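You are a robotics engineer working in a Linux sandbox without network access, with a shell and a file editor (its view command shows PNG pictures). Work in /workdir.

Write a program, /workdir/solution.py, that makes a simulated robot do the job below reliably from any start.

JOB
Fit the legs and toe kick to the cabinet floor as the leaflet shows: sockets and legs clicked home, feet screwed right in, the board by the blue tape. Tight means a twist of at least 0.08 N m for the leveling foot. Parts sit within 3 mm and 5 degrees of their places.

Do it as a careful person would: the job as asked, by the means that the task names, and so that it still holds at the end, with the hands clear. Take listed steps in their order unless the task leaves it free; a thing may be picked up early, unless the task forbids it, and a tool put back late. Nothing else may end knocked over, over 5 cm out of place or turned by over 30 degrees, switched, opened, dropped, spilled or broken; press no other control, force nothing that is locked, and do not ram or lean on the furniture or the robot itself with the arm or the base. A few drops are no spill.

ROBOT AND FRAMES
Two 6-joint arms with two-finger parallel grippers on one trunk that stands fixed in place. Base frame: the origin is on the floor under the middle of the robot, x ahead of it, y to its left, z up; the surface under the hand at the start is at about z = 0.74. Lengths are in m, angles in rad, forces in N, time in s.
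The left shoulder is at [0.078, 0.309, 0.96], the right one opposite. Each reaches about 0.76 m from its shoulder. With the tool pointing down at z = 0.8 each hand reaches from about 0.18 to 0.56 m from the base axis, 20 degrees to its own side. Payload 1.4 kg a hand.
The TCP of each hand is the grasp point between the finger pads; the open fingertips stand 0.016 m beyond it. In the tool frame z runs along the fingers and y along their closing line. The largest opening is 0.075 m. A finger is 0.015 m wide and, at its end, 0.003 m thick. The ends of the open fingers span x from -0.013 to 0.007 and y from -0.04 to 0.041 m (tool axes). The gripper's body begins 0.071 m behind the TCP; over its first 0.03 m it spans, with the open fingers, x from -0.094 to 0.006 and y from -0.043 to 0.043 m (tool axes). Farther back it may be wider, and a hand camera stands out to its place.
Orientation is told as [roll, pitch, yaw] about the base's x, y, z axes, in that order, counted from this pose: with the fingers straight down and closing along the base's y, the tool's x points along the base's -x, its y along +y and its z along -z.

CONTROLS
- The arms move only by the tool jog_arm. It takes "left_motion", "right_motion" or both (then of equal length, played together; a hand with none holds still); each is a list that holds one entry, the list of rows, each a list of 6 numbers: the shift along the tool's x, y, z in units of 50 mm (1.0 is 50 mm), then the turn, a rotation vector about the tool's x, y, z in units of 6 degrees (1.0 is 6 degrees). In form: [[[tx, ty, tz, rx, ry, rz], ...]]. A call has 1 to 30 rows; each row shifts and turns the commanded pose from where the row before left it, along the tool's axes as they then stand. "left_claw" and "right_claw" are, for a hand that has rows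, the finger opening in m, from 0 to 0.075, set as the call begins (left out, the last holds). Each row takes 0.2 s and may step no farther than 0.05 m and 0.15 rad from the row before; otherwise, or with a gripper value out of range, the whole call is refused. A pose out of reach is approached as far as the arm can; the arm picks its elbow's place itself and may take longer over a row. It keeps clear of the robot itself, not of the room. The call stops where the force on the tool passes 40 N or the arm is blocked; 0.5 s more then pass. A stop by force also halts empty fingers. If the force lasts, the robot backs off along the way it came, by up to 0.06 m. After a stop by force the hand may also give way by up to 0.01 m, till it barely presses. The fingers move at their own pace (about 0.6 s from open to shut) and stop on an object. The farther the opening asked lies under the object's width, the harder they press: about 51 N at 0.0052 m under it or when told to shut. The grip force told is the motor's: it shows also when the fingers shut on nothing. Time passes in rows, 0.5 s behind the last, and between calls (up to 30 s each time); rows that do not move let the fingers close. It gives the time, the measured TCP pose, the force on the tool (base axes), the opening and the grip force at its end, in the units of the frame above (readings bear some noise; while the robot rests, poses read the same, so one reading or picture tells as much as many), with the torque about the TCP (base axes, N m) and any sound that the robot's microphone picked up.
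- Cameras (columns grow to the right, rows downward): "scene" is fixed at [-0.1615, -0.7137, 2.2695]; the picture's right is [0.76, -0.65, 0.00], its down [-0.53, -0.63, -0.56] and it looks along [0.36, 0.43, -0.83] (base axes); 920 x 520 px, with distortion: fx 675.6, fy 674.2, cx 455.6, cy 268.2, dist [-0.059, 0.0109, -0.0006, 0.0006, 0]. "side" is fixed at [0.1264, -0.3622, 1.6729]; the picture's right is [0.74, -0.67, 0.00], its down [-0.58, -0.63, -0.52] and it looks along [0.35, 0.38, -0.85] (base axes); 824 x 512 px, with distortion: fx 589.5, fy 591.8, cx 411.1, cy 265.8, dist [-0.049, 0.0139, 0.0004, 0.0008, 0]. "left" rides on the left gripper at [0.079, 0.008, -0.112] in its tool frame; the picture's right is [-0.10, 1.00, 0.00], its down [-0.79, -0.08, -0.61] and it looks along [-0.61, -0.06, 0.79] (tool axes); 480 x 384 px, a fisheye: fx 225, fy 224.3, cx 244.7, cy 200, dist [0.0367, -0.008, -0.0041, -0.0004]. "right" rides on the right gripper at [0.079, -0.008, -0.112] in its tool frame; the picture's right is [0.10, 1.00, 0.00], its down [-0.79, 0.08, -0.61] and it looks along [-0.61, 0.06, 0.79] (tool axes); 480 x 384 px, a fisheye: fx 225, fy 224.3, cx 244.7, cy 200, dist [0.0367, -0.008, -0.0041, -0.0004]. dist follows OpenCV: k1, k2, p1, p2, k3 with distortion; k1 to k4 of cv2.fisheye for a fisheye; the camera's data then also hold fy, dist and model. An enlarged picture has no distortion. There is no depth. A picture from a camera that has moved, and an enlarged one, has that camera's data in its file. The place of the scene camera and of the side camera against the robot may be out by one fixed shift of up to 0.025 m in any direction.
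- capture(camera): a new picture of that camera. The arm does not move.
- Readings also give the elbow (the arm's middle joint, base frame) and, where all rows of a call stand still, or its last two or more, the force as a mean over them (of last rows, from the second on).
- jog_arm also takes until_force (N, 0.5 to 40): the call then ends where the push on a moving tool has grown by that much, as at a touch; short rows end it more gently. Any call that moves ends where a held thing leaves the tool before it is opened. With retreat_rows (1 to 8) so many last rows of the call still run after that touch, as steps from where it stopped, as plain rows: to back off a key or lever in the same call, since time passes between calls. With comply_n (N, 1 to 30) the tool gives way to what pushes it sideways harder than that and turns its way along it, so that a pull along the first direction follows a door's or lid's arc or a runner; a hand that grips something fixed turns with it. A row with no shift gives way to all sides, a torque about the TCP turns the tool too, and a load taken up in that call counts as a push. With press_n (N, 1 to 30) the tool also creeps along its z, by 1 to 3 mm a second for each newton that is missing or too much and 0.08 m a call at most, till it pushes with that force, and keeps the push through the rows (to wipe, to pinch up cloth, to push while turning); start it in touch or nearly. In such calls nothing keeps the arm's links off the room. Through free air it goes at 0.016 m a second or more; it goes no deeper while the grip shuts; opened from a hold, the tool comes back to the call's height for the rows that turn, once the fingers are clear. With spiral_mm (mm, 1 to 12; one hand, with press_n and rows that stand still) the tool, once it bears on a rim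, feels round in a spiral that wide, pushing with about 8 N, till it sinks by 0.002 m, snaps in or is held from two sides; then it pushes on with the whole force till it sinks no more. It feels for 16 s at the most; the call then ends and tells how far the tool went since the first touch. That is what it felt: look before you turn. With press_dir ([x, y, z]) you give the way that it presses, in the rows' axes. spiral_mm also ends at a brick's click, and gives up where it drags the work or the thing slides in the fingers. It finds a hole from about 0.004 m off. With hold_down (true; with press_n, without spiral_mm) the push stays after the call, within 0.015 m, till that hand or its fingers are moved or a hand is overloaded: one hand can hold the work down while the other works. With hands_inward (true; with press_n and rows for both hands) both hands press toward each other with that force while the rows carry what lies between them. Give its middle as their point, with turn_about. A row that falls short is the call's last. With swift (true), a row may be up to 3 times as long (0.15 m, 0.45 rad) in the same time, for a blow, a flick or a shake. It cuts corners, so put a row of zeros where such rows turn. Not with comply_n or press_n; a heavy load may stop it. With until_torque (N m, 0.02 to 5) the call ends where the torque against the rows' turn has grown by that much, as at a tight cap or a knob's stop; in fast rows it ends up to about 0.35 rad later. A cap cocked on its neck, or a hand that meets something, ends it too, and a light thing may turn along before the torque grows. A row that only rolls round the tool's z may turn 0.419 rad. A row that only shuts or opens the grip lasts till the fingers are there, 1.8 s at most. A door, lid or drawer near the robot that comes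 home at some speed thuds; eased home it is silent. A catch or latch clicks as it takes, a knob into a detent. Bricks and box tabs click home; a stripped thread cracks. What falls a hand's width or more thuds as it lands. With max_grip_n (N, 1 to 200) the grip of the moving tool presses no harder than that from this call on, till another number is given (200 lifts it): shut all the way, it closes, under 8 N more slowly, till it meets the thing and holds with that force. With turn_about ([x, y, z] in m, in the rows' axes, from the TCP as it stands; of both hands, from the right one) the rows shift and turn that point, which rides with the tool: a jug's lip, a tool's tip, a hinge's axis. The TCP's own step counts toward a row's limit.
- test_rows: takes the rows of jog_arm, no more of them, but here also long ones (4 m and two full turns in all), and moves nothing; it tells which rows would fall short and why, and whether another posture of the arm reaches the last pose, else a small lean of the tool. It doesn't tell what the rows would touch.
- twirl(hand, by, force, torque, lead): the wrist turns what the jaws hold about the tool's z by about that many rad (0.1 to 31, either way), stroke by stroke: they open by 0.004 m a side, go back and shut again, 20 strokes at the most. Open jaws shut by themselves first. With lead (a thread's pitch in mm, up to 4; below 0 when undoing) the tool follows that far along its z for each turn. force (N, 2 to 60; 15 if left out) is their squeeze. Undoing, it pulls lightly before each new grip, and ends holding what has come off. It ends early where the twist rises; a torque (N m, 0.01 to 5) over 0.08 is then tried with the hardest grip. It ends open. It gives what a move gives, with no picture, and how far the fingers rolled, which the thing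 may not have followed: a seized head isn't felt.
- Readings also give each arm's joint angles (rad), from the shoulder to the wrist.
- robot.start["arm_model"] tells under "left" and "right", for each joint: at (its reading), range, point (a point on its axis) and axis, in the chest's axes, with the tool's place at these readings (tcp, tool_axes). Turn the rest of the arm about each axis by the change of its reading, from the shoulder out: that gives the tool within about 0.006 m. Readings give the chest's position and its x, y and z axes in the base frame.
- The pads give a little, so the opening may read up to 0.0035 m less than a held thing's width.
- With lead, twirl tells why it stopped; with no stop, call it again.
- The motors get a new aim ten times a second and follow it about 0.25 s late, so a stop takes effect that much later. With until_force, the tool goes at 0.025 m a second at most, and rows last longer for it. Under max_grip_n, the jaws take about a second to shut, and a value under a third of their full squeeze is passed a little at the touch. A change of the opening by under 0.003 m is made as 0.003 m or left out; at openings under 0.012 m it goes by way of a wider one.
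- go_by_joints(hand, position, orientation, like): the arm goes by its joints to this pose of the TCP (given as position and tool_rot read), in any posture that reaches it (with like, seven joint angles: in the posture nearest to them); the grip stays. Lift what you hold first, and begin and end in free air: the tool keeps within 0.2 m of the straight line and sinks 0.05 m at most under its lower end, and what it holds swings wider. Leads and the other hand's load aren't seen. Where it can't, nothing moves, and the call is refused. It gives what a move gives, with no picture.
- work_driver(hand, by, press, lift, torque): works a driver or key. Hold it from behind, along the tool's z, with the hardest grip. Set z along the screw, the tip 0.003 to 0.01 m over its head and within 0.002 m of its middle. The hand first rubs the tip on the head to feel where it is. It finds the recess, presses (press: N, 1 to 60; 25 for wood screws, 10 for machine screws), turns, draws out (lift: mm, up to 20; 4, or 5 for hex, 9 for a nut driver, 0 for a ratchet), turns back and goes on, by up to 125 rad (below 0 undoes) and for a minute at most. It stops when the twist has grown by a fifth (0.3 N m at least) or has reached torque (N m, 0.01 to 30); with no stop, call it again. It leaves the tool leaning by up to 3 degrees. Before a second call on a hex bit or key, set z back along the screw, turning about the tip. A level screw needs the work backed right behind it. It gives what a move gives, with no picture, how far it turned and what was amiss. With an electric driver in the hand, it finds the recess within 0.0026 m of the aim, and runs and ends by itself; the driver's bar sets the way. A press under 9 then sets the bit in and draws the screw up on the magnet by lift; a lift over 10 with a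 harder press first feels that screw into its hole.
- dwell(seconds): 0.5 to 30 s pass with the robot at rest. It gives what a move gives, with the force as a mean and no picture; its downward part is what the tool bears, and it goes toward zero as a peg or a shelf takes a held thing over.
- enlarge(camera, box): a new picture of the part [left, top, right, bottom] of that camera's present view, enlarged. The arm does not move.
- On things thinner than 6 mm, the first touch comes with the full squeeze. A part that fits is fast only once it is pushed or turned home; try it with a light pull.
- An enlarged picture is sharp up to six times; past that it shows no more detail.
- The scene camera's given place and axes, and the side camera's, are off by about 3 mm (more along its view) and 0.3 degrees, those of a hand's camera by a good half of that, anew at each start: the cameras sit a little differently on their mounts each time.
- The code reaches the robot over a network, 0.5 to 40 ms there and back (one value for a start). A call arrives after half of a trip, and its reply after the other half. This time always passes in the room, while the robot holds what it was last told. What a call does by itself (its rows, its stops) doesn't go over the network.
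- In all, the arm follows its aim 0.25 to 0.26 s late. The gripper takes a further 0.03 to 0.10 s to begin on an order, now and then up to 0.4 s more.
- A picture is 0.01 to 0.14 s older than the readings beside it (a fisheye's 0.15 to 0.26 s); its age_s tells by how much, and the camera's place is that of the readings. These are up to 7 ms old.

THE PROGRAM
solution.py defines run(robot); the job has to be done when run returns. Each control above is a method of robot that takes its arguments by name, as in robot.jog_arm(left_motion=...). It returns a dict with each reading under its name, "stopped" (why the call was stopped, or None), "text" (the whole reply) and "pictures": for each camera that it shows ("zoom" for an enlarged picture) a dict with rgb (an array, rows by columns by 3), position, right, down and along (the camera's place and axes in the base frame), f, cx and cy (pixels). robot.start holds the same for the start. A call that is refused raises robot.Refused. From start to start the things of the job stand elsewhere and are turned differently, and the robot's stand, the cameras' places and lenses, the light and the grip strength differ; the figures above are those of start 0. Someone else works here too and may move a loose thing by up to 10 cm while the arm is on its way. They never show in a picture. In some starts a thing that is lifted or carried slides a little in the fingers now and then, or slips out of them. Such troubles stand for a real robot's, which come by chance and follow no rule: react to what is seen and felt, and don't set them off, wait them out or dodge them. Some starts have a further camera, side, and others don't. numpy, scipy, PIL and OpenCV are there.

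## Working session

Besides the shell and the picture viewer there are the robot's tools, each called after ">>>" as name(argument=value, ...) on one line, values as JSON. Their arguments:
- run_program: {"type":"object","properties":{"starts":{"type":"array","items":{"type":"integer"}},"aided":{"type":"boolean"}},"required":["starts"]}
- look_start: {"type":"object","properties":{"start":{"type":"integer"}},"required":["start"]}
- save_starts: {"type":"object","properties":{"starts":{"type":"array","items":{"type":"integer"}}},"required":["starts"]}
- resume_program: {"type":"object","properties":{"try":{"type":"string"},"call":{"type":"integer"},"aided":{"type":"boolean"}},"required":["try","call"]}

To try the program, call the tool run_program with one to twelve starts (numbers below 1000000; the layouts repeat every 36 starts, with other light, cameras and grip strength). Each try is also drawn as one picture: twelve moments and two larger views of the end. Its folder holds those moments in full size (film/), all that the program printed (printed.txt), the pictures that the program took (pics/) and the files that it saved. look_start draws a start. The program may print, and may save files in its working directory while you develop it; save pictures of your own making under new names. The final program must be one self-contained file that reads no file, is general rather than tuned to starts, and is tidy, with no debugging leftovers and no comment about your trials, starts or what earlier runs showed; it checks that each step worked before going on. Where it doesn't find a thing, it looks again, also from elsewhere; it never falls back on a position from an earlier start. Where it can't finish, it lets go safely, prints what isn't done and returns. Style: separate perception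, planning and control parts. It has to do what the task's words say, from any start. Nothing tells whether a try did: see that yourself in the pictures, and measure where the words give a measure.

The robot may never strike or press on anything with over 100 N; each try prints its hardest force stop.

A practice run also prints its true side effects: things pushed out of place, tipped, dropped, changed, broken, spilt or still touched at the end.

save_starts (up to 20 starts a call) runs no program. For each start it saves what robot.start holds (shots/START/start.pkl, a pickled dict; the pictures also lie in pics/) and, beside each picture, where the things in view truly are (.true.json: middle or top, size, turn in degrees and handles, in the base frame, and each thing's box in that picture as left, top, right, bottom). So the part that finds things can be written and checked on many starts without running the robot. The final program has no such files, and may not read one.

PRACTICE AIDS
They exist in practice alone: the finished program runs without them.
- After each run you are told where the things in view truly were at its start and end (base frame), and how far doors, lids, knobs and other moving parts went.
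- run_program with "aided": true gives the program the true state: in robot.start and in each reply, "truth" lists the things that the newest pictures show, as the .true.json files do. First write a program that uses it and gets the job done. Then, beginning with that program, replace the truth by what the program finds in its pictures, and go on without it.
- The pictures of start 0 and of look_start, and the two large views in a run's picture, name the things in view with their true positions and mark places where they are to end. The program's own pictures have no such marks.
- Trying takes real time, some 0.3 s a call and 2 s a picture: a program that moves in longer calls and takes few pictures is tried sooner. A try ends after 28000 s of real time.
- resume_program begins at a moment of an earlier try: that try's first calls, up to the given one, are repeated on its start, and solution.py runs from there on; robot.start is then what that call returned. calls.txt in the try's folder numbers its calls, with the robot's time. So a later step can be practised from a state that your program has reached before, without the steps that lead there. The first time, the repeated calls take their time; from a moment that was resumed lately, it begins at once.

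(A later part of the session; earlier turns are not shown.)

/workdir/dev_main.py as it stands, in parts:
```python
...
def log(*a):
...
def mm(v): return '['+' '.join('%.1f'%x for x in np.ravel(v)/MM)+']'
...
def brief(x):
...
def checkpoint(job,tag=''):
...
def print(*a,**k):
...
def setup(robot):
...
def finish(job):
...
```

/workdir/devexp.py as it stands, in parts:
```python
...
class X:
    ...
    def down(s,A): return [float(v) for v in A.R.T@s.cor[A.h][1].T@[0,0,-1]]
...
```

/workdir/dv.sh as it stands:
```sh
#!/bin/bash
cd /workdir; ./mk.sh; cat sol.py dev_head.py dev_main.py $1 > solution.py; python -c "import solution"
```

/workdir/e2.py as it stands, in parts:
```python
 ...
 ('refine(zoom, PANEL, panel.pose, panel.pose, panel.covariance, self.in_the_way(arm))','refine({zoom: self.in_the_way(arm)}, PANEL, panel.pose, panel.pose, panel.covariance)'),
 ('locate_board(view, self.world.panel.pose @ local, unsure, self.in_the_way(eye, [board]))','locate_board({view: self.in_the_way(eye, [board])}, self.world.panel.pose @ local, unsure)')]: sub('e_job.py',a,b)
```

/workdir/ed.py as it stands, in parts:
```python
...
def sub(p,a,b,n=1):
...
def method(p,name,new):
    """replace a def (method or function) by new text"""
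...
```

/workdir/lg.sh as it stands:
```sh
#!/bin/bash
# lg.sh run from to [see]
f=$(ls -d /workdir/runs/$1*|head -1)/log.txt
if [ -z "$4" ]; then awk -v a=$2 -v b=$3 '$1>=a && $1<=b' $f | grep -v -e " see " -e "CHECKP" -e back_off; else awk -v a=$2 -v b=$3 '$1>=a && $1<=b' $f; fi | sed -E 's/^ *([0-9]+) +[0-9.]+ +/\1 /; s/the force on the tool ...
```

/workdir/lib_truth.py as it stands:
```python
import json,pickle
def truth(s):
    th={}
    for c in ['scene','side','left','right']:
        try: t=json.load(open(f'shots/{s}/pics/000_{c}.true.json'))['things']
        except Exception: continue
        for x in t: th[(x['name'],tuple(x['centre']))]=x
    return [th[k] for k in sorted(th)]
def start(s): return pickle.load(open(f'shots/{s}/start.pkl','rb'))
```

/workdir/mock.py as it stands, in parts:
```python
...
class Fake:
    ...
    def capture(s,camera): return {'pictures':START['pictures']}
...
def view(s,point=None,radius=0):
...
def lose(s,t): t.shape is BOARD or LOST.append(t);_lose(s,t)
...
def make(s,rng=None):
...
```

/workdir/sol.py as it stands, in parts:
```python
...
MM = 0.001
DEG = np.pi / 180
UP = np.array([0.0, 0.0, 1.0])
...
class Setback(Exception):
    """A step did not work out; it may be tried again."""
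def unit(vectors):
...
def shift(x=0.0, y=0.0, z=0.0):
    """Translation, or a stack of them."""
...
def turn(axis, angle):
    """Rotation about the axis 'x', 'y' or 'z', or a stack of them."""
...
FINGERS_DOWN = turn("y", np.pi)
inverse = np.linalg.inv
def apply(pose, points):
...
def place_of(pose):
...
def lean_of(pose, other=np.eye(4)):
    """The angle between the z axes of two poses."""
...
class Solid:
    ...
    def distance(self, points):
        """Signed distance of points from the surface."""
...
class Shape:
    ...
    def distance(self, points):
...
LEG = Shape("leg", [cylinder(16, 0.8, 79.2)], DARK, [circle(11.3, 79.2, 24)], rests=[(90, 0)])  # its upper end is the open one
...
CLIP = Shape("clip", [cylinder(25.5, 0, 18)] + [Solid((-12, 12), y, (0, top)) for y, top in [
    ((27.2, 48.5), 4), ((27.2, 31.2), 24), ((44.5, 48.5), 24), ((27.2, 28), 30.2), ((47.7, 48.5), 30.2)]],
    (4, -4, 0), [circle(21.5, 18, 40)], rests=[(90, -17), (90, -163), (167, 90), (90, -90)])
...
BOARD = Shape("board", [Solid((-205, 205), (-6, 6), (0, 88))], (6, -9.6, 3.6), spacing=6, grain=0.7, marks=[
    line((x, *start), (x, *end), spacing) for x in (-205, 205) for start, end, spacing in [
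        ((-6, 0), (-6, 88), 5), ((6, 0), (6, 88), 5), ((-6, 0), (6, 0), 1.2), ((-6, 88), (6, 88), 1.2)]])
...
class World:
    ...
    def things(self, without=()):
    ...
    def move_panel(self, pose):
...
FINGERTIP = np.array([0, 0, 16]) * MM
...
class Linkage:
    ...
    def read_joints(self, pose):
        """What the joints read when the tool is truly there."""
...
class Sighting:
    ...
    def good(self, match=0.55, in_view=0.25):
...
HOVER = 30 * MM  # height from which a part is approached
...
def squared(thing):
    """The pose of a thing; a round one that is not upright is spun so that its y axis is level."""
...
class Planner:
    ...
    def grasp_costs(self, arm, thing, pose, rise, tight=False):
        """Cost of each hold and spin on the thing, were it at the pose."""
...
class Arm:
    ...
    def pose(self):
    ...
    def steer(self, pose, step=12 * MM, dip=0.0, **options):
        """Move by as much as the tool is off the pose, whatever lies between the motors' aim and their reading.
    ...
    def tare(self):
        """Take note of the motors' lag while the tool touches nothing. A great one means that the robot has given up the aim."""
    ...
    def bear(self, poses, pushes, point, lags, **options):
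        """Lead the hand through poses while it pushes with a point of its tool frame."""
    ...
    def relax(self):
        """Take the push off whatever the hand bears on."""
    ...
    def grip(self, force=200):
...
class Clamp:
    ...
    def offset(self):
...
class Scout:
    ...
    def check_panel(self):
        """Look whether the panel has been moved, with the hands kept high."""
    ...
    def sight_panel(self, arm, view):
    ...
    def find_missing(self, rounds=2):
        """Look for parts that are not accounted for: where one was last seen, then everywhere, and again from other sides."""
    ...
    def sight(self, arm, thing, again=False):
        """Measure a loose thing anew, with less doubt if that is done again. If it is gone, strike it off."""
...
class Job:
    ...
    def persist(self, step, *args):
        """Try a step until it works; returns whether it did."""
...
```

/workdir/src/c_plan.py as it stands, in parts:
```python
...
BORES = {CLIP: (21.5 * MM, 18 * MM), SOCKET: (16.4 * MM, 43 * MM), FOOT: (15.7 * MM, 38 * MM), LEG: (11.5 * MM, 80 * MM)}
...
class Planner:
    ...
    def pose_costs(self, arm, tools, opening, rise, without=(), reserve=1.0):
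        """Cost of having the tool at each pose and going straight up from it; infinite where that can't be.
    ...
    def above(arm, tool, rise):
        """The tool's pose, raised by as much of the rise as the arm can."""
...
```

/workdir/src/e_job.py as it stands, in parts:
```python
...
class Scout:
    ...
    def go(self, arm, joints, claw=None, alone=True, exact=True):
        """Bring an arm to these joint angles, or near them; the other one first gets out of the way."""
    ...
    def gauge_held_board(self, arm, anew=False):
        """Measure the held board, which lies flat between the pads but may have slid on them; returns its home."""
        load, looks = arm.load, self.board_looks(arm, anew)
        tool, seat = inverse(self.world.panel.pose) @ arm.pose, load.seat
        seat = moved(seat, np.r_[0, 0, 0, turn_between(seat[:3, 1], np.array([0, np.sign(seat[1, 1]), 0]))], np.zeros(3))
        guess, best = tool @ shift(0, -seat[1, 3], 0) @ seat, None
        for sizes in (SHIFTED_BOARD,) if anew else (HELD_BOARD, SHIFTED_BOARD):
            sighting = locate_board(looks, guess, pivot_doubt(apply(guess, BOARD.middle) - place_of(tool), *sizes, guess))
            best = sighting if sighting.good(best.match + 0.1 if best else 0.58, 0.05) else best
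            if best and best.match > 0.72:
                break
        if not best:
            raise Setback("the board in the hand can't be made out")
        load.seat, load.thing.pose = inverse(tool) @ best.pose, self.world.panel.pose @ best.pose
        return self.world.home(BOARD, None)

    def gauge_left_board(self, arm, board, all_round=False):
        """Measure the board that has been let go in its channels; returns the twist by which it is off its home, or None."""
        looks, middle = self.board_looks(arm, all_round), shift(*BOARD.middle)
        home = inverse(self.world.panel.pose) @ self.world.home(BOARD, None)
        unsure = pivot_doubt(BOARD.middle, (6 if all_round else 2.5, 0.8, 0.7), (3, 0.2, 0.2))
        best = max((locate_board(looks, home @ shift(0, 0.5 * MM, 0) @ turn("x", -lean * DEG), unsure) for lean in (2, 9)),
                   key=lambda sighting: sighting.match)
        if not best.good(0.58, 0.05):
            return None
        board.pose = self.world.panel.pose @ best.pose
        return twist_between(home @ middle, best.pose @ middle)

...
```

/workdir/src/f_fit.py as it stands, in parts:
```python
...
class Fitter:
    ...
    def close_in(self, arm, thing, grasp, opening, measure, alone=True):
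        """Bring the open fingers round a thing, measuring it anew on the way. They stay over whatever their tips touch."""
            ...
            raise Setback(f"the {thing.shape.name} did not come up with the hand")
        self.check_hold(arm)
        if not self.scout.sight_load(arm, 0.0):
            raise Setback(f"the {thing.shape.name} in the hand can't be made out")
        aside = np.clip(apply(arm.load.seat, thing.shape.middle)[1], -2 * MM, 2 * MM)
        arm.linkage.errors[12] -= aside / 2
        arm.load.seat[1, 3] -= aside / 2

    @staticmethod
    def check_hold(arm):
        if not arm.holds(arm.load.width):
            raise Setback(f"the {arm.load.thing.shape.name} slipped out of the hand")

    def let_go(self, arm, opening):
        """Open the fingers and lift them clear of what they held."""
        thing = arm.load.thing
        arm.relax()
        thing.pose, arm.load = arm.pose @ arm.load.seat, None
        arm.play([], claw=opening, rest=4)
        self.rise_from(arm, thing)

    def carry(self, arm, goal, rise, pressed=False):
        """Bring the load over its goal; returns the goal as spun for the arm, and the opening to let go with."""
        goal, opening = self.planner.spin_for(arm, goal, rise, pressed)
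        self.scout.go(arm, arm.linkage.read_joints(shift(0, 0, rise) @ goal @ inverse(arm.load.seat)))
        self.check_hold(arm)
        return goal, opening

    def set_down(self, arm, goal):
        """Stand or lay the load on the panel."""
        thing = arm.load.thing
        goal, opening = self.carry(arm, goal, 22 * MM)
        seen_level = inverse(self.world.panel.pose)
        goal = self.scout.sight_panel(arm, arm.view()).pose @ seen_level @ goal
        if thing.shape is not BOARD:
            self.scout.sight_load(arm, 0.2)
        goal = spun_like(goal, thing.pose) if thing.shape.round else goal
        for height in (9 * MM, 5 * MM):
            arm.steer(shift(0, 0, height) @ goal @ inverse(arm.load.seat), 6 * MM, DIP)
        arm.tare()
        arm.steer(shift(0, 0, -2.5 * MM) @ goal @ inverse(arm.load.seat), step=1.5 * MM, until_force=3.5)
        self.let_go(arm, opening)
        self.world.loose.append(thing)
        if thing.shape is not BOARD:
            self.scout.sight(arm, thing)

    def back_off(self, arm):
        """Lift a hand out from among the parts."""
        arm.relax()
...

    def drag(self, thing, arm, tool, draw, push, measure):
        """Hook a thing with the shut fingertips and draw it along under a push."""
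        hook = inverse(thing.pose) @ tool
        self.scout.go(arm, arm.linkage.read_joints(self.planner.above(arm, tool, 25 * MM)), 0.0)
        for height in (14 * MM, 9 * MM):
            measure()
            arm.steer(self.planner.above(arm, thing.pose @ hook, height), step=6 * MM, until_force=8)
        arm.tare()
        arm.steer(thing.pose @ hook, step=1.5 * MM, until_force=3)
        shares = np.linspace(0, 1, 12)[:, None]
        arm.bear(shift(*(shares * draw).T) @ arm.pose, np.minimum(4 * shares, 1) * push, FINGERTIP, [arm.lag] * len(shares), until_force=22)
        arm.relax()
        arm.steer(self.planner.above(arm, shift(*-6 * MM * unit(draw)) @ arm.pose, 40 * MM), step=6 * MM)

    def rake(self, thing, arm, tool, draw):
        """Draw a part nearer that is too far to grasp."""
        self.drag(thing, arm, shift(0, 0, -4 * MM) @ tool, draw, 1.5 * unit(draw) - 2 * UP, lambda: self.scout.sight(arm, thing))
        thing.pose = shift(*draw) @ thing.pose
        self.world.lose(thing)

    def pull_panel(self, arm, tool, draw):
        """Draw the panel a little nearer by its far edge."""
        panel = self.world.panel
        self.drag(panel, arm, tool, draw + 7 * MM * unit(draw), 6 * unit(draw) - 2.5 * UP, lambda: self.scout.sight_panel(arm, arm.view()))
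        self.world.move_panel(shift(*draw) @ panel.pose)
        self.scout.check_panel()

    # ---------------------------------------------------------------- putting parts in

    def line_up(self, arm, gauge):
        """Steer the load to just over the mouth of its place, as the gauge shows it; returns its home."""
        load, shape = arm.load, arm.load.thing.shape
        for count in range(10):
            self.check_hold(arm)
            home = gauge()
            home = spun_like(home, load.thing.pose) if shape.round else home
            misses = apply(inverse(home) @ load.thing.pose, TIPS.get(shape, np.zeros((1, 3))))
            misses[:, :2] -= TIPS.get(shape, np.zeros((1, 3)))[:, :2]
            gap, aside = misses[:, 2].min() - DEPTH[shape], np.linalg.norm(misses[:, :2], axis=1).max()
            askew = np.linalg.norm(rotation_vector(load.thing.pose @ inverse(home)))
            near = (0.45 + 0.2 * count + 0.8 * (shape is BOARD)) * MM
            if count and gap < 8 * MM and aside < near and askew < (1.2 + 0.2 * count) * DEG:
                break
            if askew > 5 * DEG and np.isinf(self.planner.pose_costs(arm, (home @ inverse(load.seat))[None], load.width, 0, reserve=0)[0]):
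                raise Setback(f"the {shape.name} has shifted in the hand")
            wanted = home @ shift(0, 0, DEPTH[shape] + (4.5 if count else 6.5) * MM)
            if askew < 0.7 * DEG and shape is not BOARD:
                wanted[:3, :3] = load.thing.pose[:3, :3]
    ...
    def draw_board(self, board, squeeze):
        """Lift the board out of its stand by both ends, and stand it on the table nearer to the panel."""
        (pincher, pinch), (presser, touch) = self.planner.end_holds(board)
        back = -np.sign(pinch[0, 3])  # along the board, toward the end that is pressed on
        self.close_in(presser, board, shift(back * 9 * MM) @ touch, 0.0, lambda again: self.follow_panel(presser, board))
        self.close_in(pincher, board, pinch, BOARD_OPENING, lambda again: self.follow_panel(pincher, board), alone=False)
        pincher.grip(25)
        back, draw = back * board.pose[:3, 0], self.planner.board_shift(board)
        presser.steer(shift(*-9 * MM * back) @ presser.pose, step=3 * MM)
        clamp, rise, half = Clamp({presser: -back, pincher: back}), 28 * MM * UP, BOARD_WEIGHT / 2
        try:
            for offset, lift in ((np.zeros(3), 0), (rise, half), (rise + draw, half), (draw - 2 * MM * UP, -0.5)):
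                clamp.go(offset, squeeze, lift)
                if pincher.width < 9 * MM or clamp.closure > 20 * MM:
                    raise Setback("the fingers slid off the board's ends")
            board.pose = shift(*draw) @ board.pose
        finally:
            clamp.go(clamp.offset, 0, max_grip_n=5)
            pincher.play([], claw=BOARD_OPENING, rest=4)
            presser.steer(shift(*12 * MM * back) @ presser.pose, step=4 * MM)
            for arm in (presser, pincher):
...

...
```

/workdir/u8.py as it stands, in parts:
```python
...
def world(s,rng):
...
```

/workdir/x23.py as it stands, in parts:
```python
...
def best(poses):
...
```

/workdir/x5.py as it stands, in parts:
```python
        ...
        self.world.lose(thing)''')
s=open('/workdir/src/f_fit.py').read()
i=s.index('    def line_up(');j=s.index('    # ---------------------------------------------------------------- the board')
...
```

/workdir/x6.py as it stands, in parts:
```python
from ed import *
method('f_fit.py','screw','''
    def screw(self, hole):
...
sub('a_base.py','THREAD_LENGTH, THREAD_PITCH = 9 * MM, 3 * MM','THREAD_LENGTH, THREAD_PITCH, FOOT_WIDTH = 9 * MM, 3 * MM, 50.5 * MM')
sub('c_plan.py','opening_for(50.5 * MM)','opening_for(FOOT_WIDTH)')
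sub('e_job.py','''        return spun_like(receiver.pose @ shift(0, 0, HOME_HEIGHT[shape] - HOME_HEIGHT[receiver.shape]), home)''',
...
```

View /workdir/v/a.png

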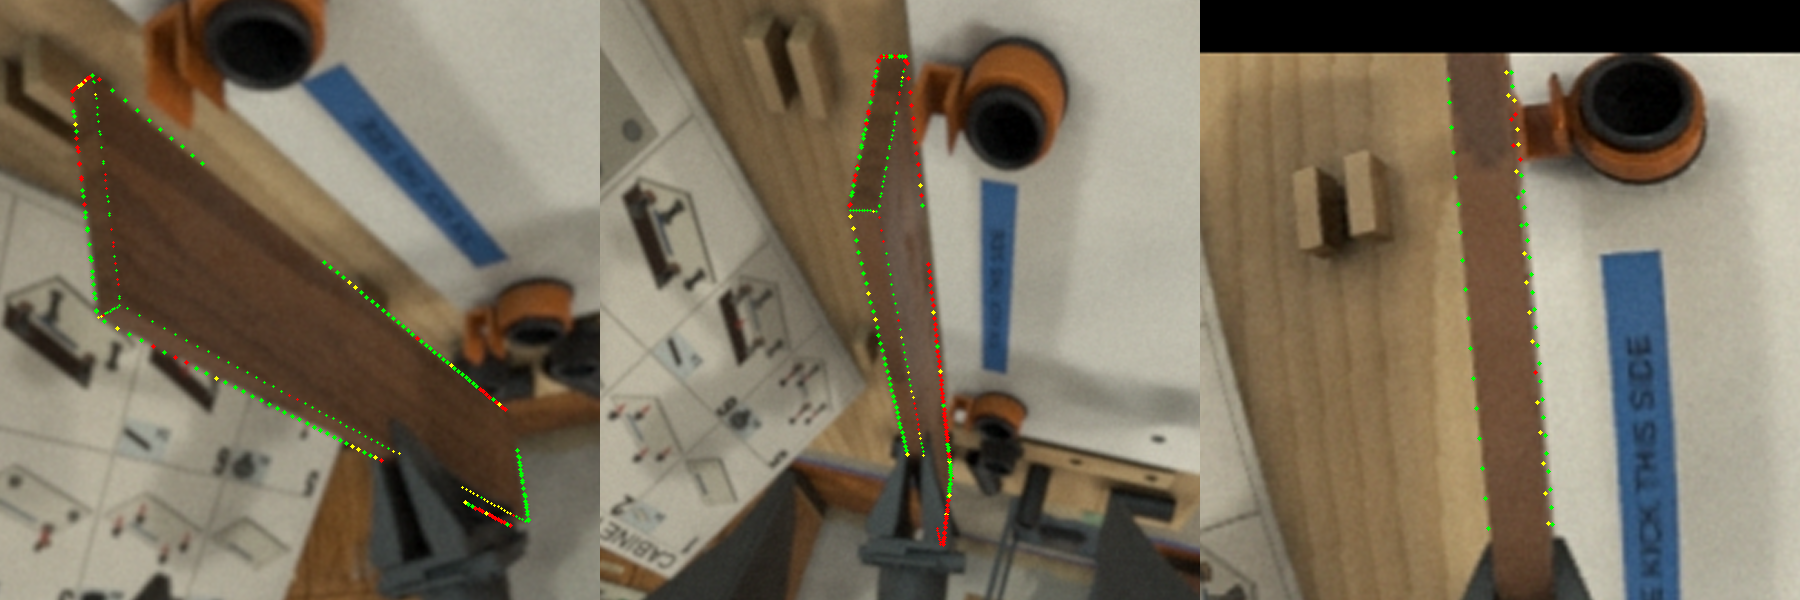

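```bash
cd /workdir && python - <<'E'
from ed import *
sub('e_job.py',"best.match + 0.1 if best else 0.58, 0.05)","best.match + 0.1 if best else 0.48, 0.05)")
sub('e_job.py',"        if not best.good(0.58, 0.05):\n            return None\n        board.pose","        if not best.good(0.52, 0.05):\n            return None\n        board.pose")
sub('f_fit.py',"""            for offset, lift in ((np.zeros(3), 0), (rise, half), (rise + draw, half), (draw - 2 * MM * UP, -0.5)):
                clamp.go(offset, squeeze, lift)
                if pincher.width < 9 * MM or clamp.closure > 20 * MM:
                    raise Setback("the fingers slid off the board's ends")
            board.pose = shift(*draw) @ board.pose
        finally:
            clamp.go(clamp.offset, 0, max_grip_n=5)
""","""            for offset, lift in ((np.zeros(3), 0), (rise / 2, half), (rise, half), (rise + draw, half)):
                clamp.go(offset, squeeze, lift)
                if pincher.width < 9 * MM or clamp.closure > 35 * MM:
                    raise Setback("the fingers slid off the board's ends")
            board.pose = shift(*draw) @ board.pose
        finally:
            clamp.go(np.r_[clamp.offset[:2], -2 * MM], squeeze, -0.5)
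            clamp.go(clamp.offset, 0, max_grip_n=5)
""")
sub('f_fit.py',"        pincher.grip(25)\n","        pincher.grip(30)\n")
E
./lg.sh 052_start79 60 400 | grep -v -e "go >" -e "gauge" -e "seat" -e "grip" | head -70; python -c "
from lib_truth import truth
for t in truth(7): print(t['name'],t['centre'],t['yaw'],t['tilt'])" | grep -e clip -e floor
```

```text
73 find_missing
73 board@[503.4 571.1 784.0]/0 True
73 socket@[151.1 570.3 764.3]/1 True
73 socket@[91.6 509.0 763.8]/1 True
73 socket@[210.7 631.9 764.7]/1 True
73 leg@[122.1 670.2 758.2]/89 True
73 leg@[-12.1 553.3 756.9]/89 False
73 leg@[216.1 747.5 759.7]/89 True
73 leg@[59.1 621.6 756.8]/90 True
73 socket@[270.5 691.8 765.1]/1 True
73 foot@[629.3 18.3 760.7]/1 True
73 foot@[692.9 93.0 759.4]/1 True
73 foot@[594.3 250.9 759.7]/0 True
73 foot@[513.9 53.7 761.1]/1 True
73 clip@[589.2 113.9 755.9]/0 True
73 clip@[771.1 226.3 755.0]/1 True
73 panel [379.0 385.8 758.0] -43.5 ['[-12.1 -1.2 0.1]', '[24.2 7.2 -4.2]'] 1
73 take left socket@[151.1 570.3 764.3]/1 c0.2 lean1 al0 final
77 close_in > [0.2 -0.5 -0.3][-0.1 -0.2 -0.0]
80 insert left left tape-side 0.5000
96 ! | snap [[-0.2, -1.3, 19.1]]
96 leave left left tape-side 0.0620 0.0000 0.0035 True
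96 let_go left 0.0620
102 height_of_fitted > h 0.2 T:s(0 2 9 t1 y-29)
102 take left socket@[210.7 631.9 764.7]/1 c0.6 lean1 al0 final
106 close_in > [-0.2 0.2 0.5][0.1 -0.1 0.2]
109 insert left right tape-side 0.5000
131 ! | snap [[0.5, 0.8, 20.3]]
131 leave left right tape-side 0.0620 0.0000 0.0035 True
131 let_go left 0.0620
137 height_of_fitted > h 0.0 T:s(1 -1 10 t2 y46)
137 take left clip@[589.2 113.9 755.9]/0 c10.5 lean28 al28 stage[318.6 322.4 758.0]
141 close_in > [-0.0 -0.7 -0.4][-0.0 0.2 -0.1]
144 set_down left
150 !force 
150 let_go left 0.0710
155 take left clip@[323.0 324.2 773.4]/0 c1.7 lean0 al0 final
159 close_in > [-1.4 -0.5 0.5][-0.1 -0.3 0.4]
162 insert left left tape-side 0.5000
173 leave left left tape-side 0.0710 0.0000 0.0035 False
173 let_go left 0.0710
179 height_of_fitted > h 1.1 T:c(1 14 20 t1 y-1) s(0 2 9 t1 y-29)
179 rake clip@[771.1 226.3 755.0]/1 left
186 !force 
190 find_missing
194 rake clip@[757.3 234.6 756.7]/0 left
200 !force 
204 find_missing
207 rake clip@[708.8 230.1 766.7]/90 left
213 !force 
217 find_missing
220 rake clip@[708.8 230.4 766.6]/90 left
226 !force 
230 find_missing
233 rake clip@[708.1 227.9 767.0]/90 left
239 !force 
243 find_missing
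246 rake clip@[707.4 230.5 766.3]/90 left
252 !force 
256 find_missing
259 rake clip@[709.1 230.0 766.5]/90 left
265 !force 
269 find_missing
272 rake clip@[709.0 230.2 766.8]/90 left
278 !force 
282 PRINT Setback: no clip could be brought to its place.
286 check_panel
289 check_panel > [378.5 383.5 757.5]-43.6
289 find_missing
292 rake clip@[708.8 229.6 766.3]/90 left
cabinet floor [0.379, 0.379, 0.749] -44.0 0
toe kick clip [0.576, 0.111, 0.755] 66.0 0
toe kick clip [0.765, 0.227, 0.755] 27.0 0
```

```bash
cd /workdir && cat > c4.py <<'E'
from mock import *
for s in range(int(sys.argv[1]),36,2):
    job=make(s);P=job.planner;out=[]
    for t in job.world.loose:
        if t.shape is BOARD: continue
        a=min(job.arms,key=lambda a:np.linalg.norm(t.middle-a.linkage.base));d=np.linalg.norm((t.middle-a.linkage.base)[:2])
        if d<.6: continue
        p0=t.pose.copy();u=unit((t.middle-a.linkage.base)*[1,1,0])
        for k in range(-2,12):
            t.pose=shift(*-k*.01*u)@p0
            if np.isfinite(P.grasp_costs(a,t,squared(t),HOVER,True)).any(): break
        t.pose=p0
        if k>-2: out.append('%s t%.0f d%.0f need%d'%(t.shape.name,lean_of(p0)/DEG,d/MM,k*10))
    if out: print(s,out,flush=True)
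E
(OMP_NUM_THREADS=1 python c4.py 0 > m0.txt & OMP_NUM_THREADS=1 python c4.py 1 > m1.txt; wait); cat m0.txt m1.txt | sort -n
```

```text
0 ['leg t90 d650 need30', 'foot t0 d701 need20']
5 ['foot t0 d709 need0', 'clip t0 d641 need0']
7 ['clip t0 d709 need50']
11 ['leg t90 d623 need10']
18 ['leg t90 d619 need10']
21 ['clip t0 d710 need110']
22 ['leg t90 d655 need-10']
23 ['leg t90 d725 need40']
24 ['foot t0 d666 need20']
28 ['leg t90 d686 need20', 'clip t0 d682 need-10', 'clip t0 d731 need40']
34 ['foot t0 d669 need-10']
35 ['leg t90 d620 need10']
```

```bash
cd /workdir && for f in runs/*/log.txt; do n=$(grep -c " rake " $f); if [ $n -gt 0 ]; then echo "== $f"; grep -A14 " rake " $f | grep -e " rake " -e " take " -e PRINT | cut -c1-100 | head -5; fi; done
```

```text
== runs/027_start0/log.txt
 397  556.0 rake leg@[682.2 518.4 756.5]/92 left
 412  590.4 rake leg@[666.1 516.3 758.8]/90 left
 426  620.5 take left leg@[605.3 488.2 758.1]/90 c7.4 lean38 al55 final
 432  634.5 PRINT Setback: something is in the fingers' way to the leg.
 437  647.5 rake leg@[605.0 487.3 755.0]/92 left
== runs/029_start0/log.txt
 538  693.0 rake leg@[682.4 519.2 757.2]/92 left
 550  723.0 take left leg@[642.4 498.6 757.3]/91 c6.9 lean41 al50 final
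== runs/029_start23/log.txt
 443  621.0 rake leg@[769.3 482.0 760.8]/90 left
 455  648.9 take left leg@[748.5 479.1 765.9]/87 c8.4 lean61 al30 final
 458  657.6 PRINT Setback: something is in the fingers' way to the leg.
 467  673.0 rake leg@[755.4 481.3 760.6]/90 left
 478  700.2 PRINT Setback: a leg is out of reach.
== runs/031_start0/log.txt
 404  544.5 rake clip@[426.6 -343.4 755.5]/179 right
 407  555.7 PRINT Setback: a clip is not where it was.
 426  581.2 take right clip@[427.8 -342.8 756.6]/0 c18.2 lean0 al0 stage[427.8 15.7 758.0]
== runs/031_start23/log.txt
 515  756.4 rake leg@[771.0 482.5 758.2]/91 left
 626  924.5 take left leg@[706.4 473.8 757.7]/91 c9.8 lean43 al50 final
== runs/032_start21/log.txt
 232  367.3 rake clip@[767.7 -198.1 753.1]/0 right
 246  414.1 rake clip@[737.6 -193.9 754.7]/0 right
 312  517.4 rake clip@[691.1 -212.2 764.2]/90 right
 436  695.3 PRINT Setback: no clip is at hand.
== runs/039_start21/log.txt
 207  336.2 rake clip@[767.5 -198.0 753.1]/0 right
 221  382.7 rake clip@[749.3 -191.1 754.3]/0 right
 234  421.9 rake clip@[706.5 -203.5 764.6]/90 right
 238  445.0 PRINT Setback: a clip is not where it was.
 250  470.6 rake clip@[706.7 -205.4 763.6]/90 right
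== runs/039_start28/log.txt
 203  340.9 rake clip@[764.9 -147.9 753.8]/0 right
 218  386.3 take right clip@[719.3 -149.7 754.7]/0 c8.9 lean44 al44 final
== runs/044_start64/log.txt
 207  342.1 rake clip@[767.3 -149.5 753.3]/0 right
 222  387.5 take right clip@[717.7 -151.7 755.1]/0 c7.7 lean44 al44 final
== runs/052_start100/log.txt
 229  358.3 rake clip@[766.4 -149.6 754.4]/0 right
 244  404.9 take right clip@[720.7 -151.9 755.0]/0 c7.3 lean50 al50 final
== runs/052_start79/log.txt
 179  285.6 rake clip@[771.1 226.3 755.0]/1 left
 194  329.0 rake clip@[757.3 234.6 756.7]/0 left
 207  368.7 rake clip@[708.8 230.1 766.7]/90 left
 220  405.7 rake clip@[708.8 230.4 766.6]/90 left
 233  441.5 rake clip@[708.1 227.9 767.0]/90 left
== runs/052_start93/log.txt
 203  327.9 rake clip@[766.6 -198.7 752.9]/0 right
 217  373.9 rake clip@[712.0 -209.3 765.8]/90 right
 230  412.8 rake clip@[710.9 -209.9 765.3]/90 right
 243  455.2 rake clip@[711.2 -211.9 765.2]/90 right
 256  496.8 take right clip@[711.0 -212.5 766.0]/91 c17.2 lean56 al40 stage[354.0 -11.2 758.0]
```

```bash
cd /workdir && python - <<'E'
from ed import *
method('c_plan.py','rake','''    @staticmethod
    def hooks(thing, outward):
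        """Points of a thing over which a fingertip can be hooked that points outward and down."""
        shape, axis = thing.shape, thing.pose[:3, 2]
        if axis[2] > 0.8 or shape is CLIP and axis[2] < -0.8:
            radius, height = BORES[shape]
            return [apply(thing.pose, height * (axis[2] > 0) * UP) - radius * unit(outward - outward @ axis * axis)]
        if shape is LEG:
            across = unit(np.cross(axis, UP)) * np.sign(np.cross(axis, UP) @ outward)
            return [thing.middle + along * MM * axis + 16 * MM * unit(0.7 * across + UP) for along in (-25, 0, 25)]
        corners = apply(thing.pose, shape.corners)
        return [corners[np.argmax(corners @ (0.7 * outward + UP))]]

    def rake(self, things):
        """A thing, an arm, the pose in which its shut fingers all but hook that thing, and the shift that draws it nearer."""
        pitch, roll, short = np.array(list(itertools.product((40, 48, 54, 60, 66), range(-90, 91, 30), (0, 4)))).T * [[DEG], [DEG], [MM]]
        beside = 7 * MM * np.cos(roll) + 5 * MM * np.abs(np.sin(roll)) + 1.5 * MM
        hands = turn("y", -pitch) @ FINGERS_DOWN @ shift(-beside, 0, -short) @ turn("z", roll)
        best = (np.inf,)
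        for thing, arm, aside in itertools.product(things, self.arms, np.array([0, -15, 15, -30, 30]) * DEG):
            heading = turn("z", np.arctan2(*(thing.middle - arm.linkage.base)[1::-1]) + aside)
            for hook, length in itertools.product(self.hooks(thing, heading[:3, 0]), (80 * MM, 55 * MM, 35 * MM)):
                tools, draw = shift(*hook) @ heading @ hands, -length * heading[:3, 0]
                points = np.vstack([apply(shift(*share * draw) @ thing.pose, thing.shape.corners) for share in (0.5, 1)])
                gap = min(other.shape.distance(apply(inverse(other.pose), points)).min() for other in self.world.things([thing]))
                costs = (sum(self.pose_costs(arm, poses, 0.0, 25 * MM, [thing]) for poses in (tools, shift(*draw) @ tools))
                         + 300 * max(8 * MM - gap, 0) - 30 * length + 4 * abs(aside) + short / MM + self.random.random(len(tools)))
                if costs.min() < best[0]:
                    best = costs.min(), thing, arm, tools[costs.argmin()], draw
        if len(best) == 1:
            raise Setback(f"a {things[0].shape.name} is out of reach")
        return best[1:]
''')
s=open('src/f_fit.py').read()
i=s.index("    def drag(self");j=s.index("    # ---------------------------------------------------------------- putting parts in")
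s=s[:i]+'''    def rake(self, thing, arm, tool, draw):
        """Hook a part that is too far to grasp and draw it nearer, without the push from above that would tip it."""
        self.close_in(arm, thing, inverse(thing.pose) @ tool, 0.0, lambda again: self.scout.sight(arm, thing, again))
        start = shift(0, 0, 1 * MM) @ arm.pose
        for share in (0.08, 0.2, 0.5, 1):
            if arm.steer(shift(*share * draw) @ start, step=4 * MM, until_force=12):
                break
        thing.pose = shift(*place_of(arm.pose) - place_of(start)) @ thing.pose
        self.world.lose(thing)
        self.unhook(arm, draw)

    def unhook(self, arm, draw):
        arm.relax()
        arm.steer(self.planner.above(arm, shift(*-6 * MM * unit(draw)) @ arm.pose, 40 * MM), step=6 * MM)

    def pull_panel(self, arm, tool, draw):
        """Hook the panel's far edge with the shut fingertips, and draw the panel a little nearer."""
        panel = self.world.panel
        hook = inverse(panel.pose) @ tool
        self.scout.go(arm, arm.linkage.read_joints(self.planner.above(arm, tool, 25 * MM)), 0.0)
        for height in (14 * MM, 9 * MM):
            self.scout.sight_panel(arm, arm.view())
            arm.steer(self.planner.above(arm, panel.pose @ hook, height), step=6 * MM, until_force=8)
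        arm.tare()
        arm.steer(panel.pose @ hook, step=1.5 * MM, until_force=3)
        shares = np.linspace(0, 1, 12)[:, None]
        poses, push = shift(*(shares * (draw + 7 * MM * unit(draw))).T) @ arm.pose, 6 * unit(draw) - 2.5 * UP
        arm.bear(poses, np.minimum(4 * shares, 1) * push, FINGERTIP, [arm.lag] * len(poses), until_force=22)
        self.unhook(arm, draw)
        self.world.move_panel(shift(*draw) @ panel.pose)
        self.scout.check_panel()

'''+s[j:]
open('src/f_fit.py','w').write(s)
E
cat > dev_k.py <<'E'
def near_truth(t):
    G['spy'].capture(camera='scene');T=G['spy'].truth;T=T['things'] if isinstance(T,dict) else T
    c=[x for x in T if x['name'].split()[-1]==t.shape.name]
    if not c: return '?'
    x=min(c,key=lambda x:np.linalg.norm(x['centre']-t.middle));return mm(np.array(x['centre']))+'t%d'%x['tilt']
@guarded
def run(robot):
    job=setup(robot);G['cap']=420;W,P,S,F=job.world,job.planner,job.scout,job.fitter
    def far():
        out=[]
        for t in W.loose:
            if t.shape is not BOARD and min(np.linalg.norm((t.middle-a.linkage.base)[:2]) for a in job.arms)>.6:
                if not any(np.isfinite(P.grasp_costs(a,t,squared(t),HOVER,True)).any() for a in job.arms): out.append(t)
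        return out
    def step(attempt):
        for k in range(7):
            S.find_missing();ts=far()
            if not ts: return
            t,a,tool,d=P.rake(ts);b=near_truth(t);checkpoint(job,'rake');F.rake(t,a,tool,d)
            print(t.shape.name,a.side[0],'p%.0f d%.0f'%(np.arccos(-tool[2,2])/DEG,np.linalg.norm(d)/MM),b,'->',near_truth(t))
    try:
        if job.persist(job.prepare):
            for t in W.loose: log(brief(t),t.ends_known)
            G['verbose']=1;checkpoint(job,'room');job.TRIES=3
            job.persist(step)
    finally: finish(job)
E
./dv.sh dev_k.py; (OMP_NUM_THREADS=1 python mock.py "[7,23]" > m0.txt 2>&1 & OMP_NUM_THREADS=1 python mock.py "[21,28]" > m1.txt 2>&1; wait); cat m0.txt m1.txt
```

```text
7 fit 15 n583 t1254 RAKE-clipl54/35 RAKE-clipl40/35 RAKE-clipl40/35 Bl x1 p10 sk0 ln0 127s
23 fit 15 n628 t1378 Pulll20/31 RAKE-legl60/80 Bl x-1 p10 sk32 ln2 Bdraw <<Setback: the fingers slid off the board's ends.>> Bl x-1 p10 sk32 ln2 102s
21 fit 15 n662 t1428 Pulll25/38 RAKE-clipr54/35 RAKE-clipr48/80 RAKE-clipr40/55 RAKE-clipr40/80 Bl x-32 p20 sk26 ln1 Bdraw <<Setback: the fingers slid off the board's ends.>> Bl x-32 p20 sk26 ln1 184s
28 fit 15 n622 t1345 Pulll25/31 RAKE-clipr60/55 Bl x-2 p20 sk26 ln1 Bdraw <<Setback: the fingers slid off the board's ends.>> Bl x-2 p20 sk26 ln1 140s
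```

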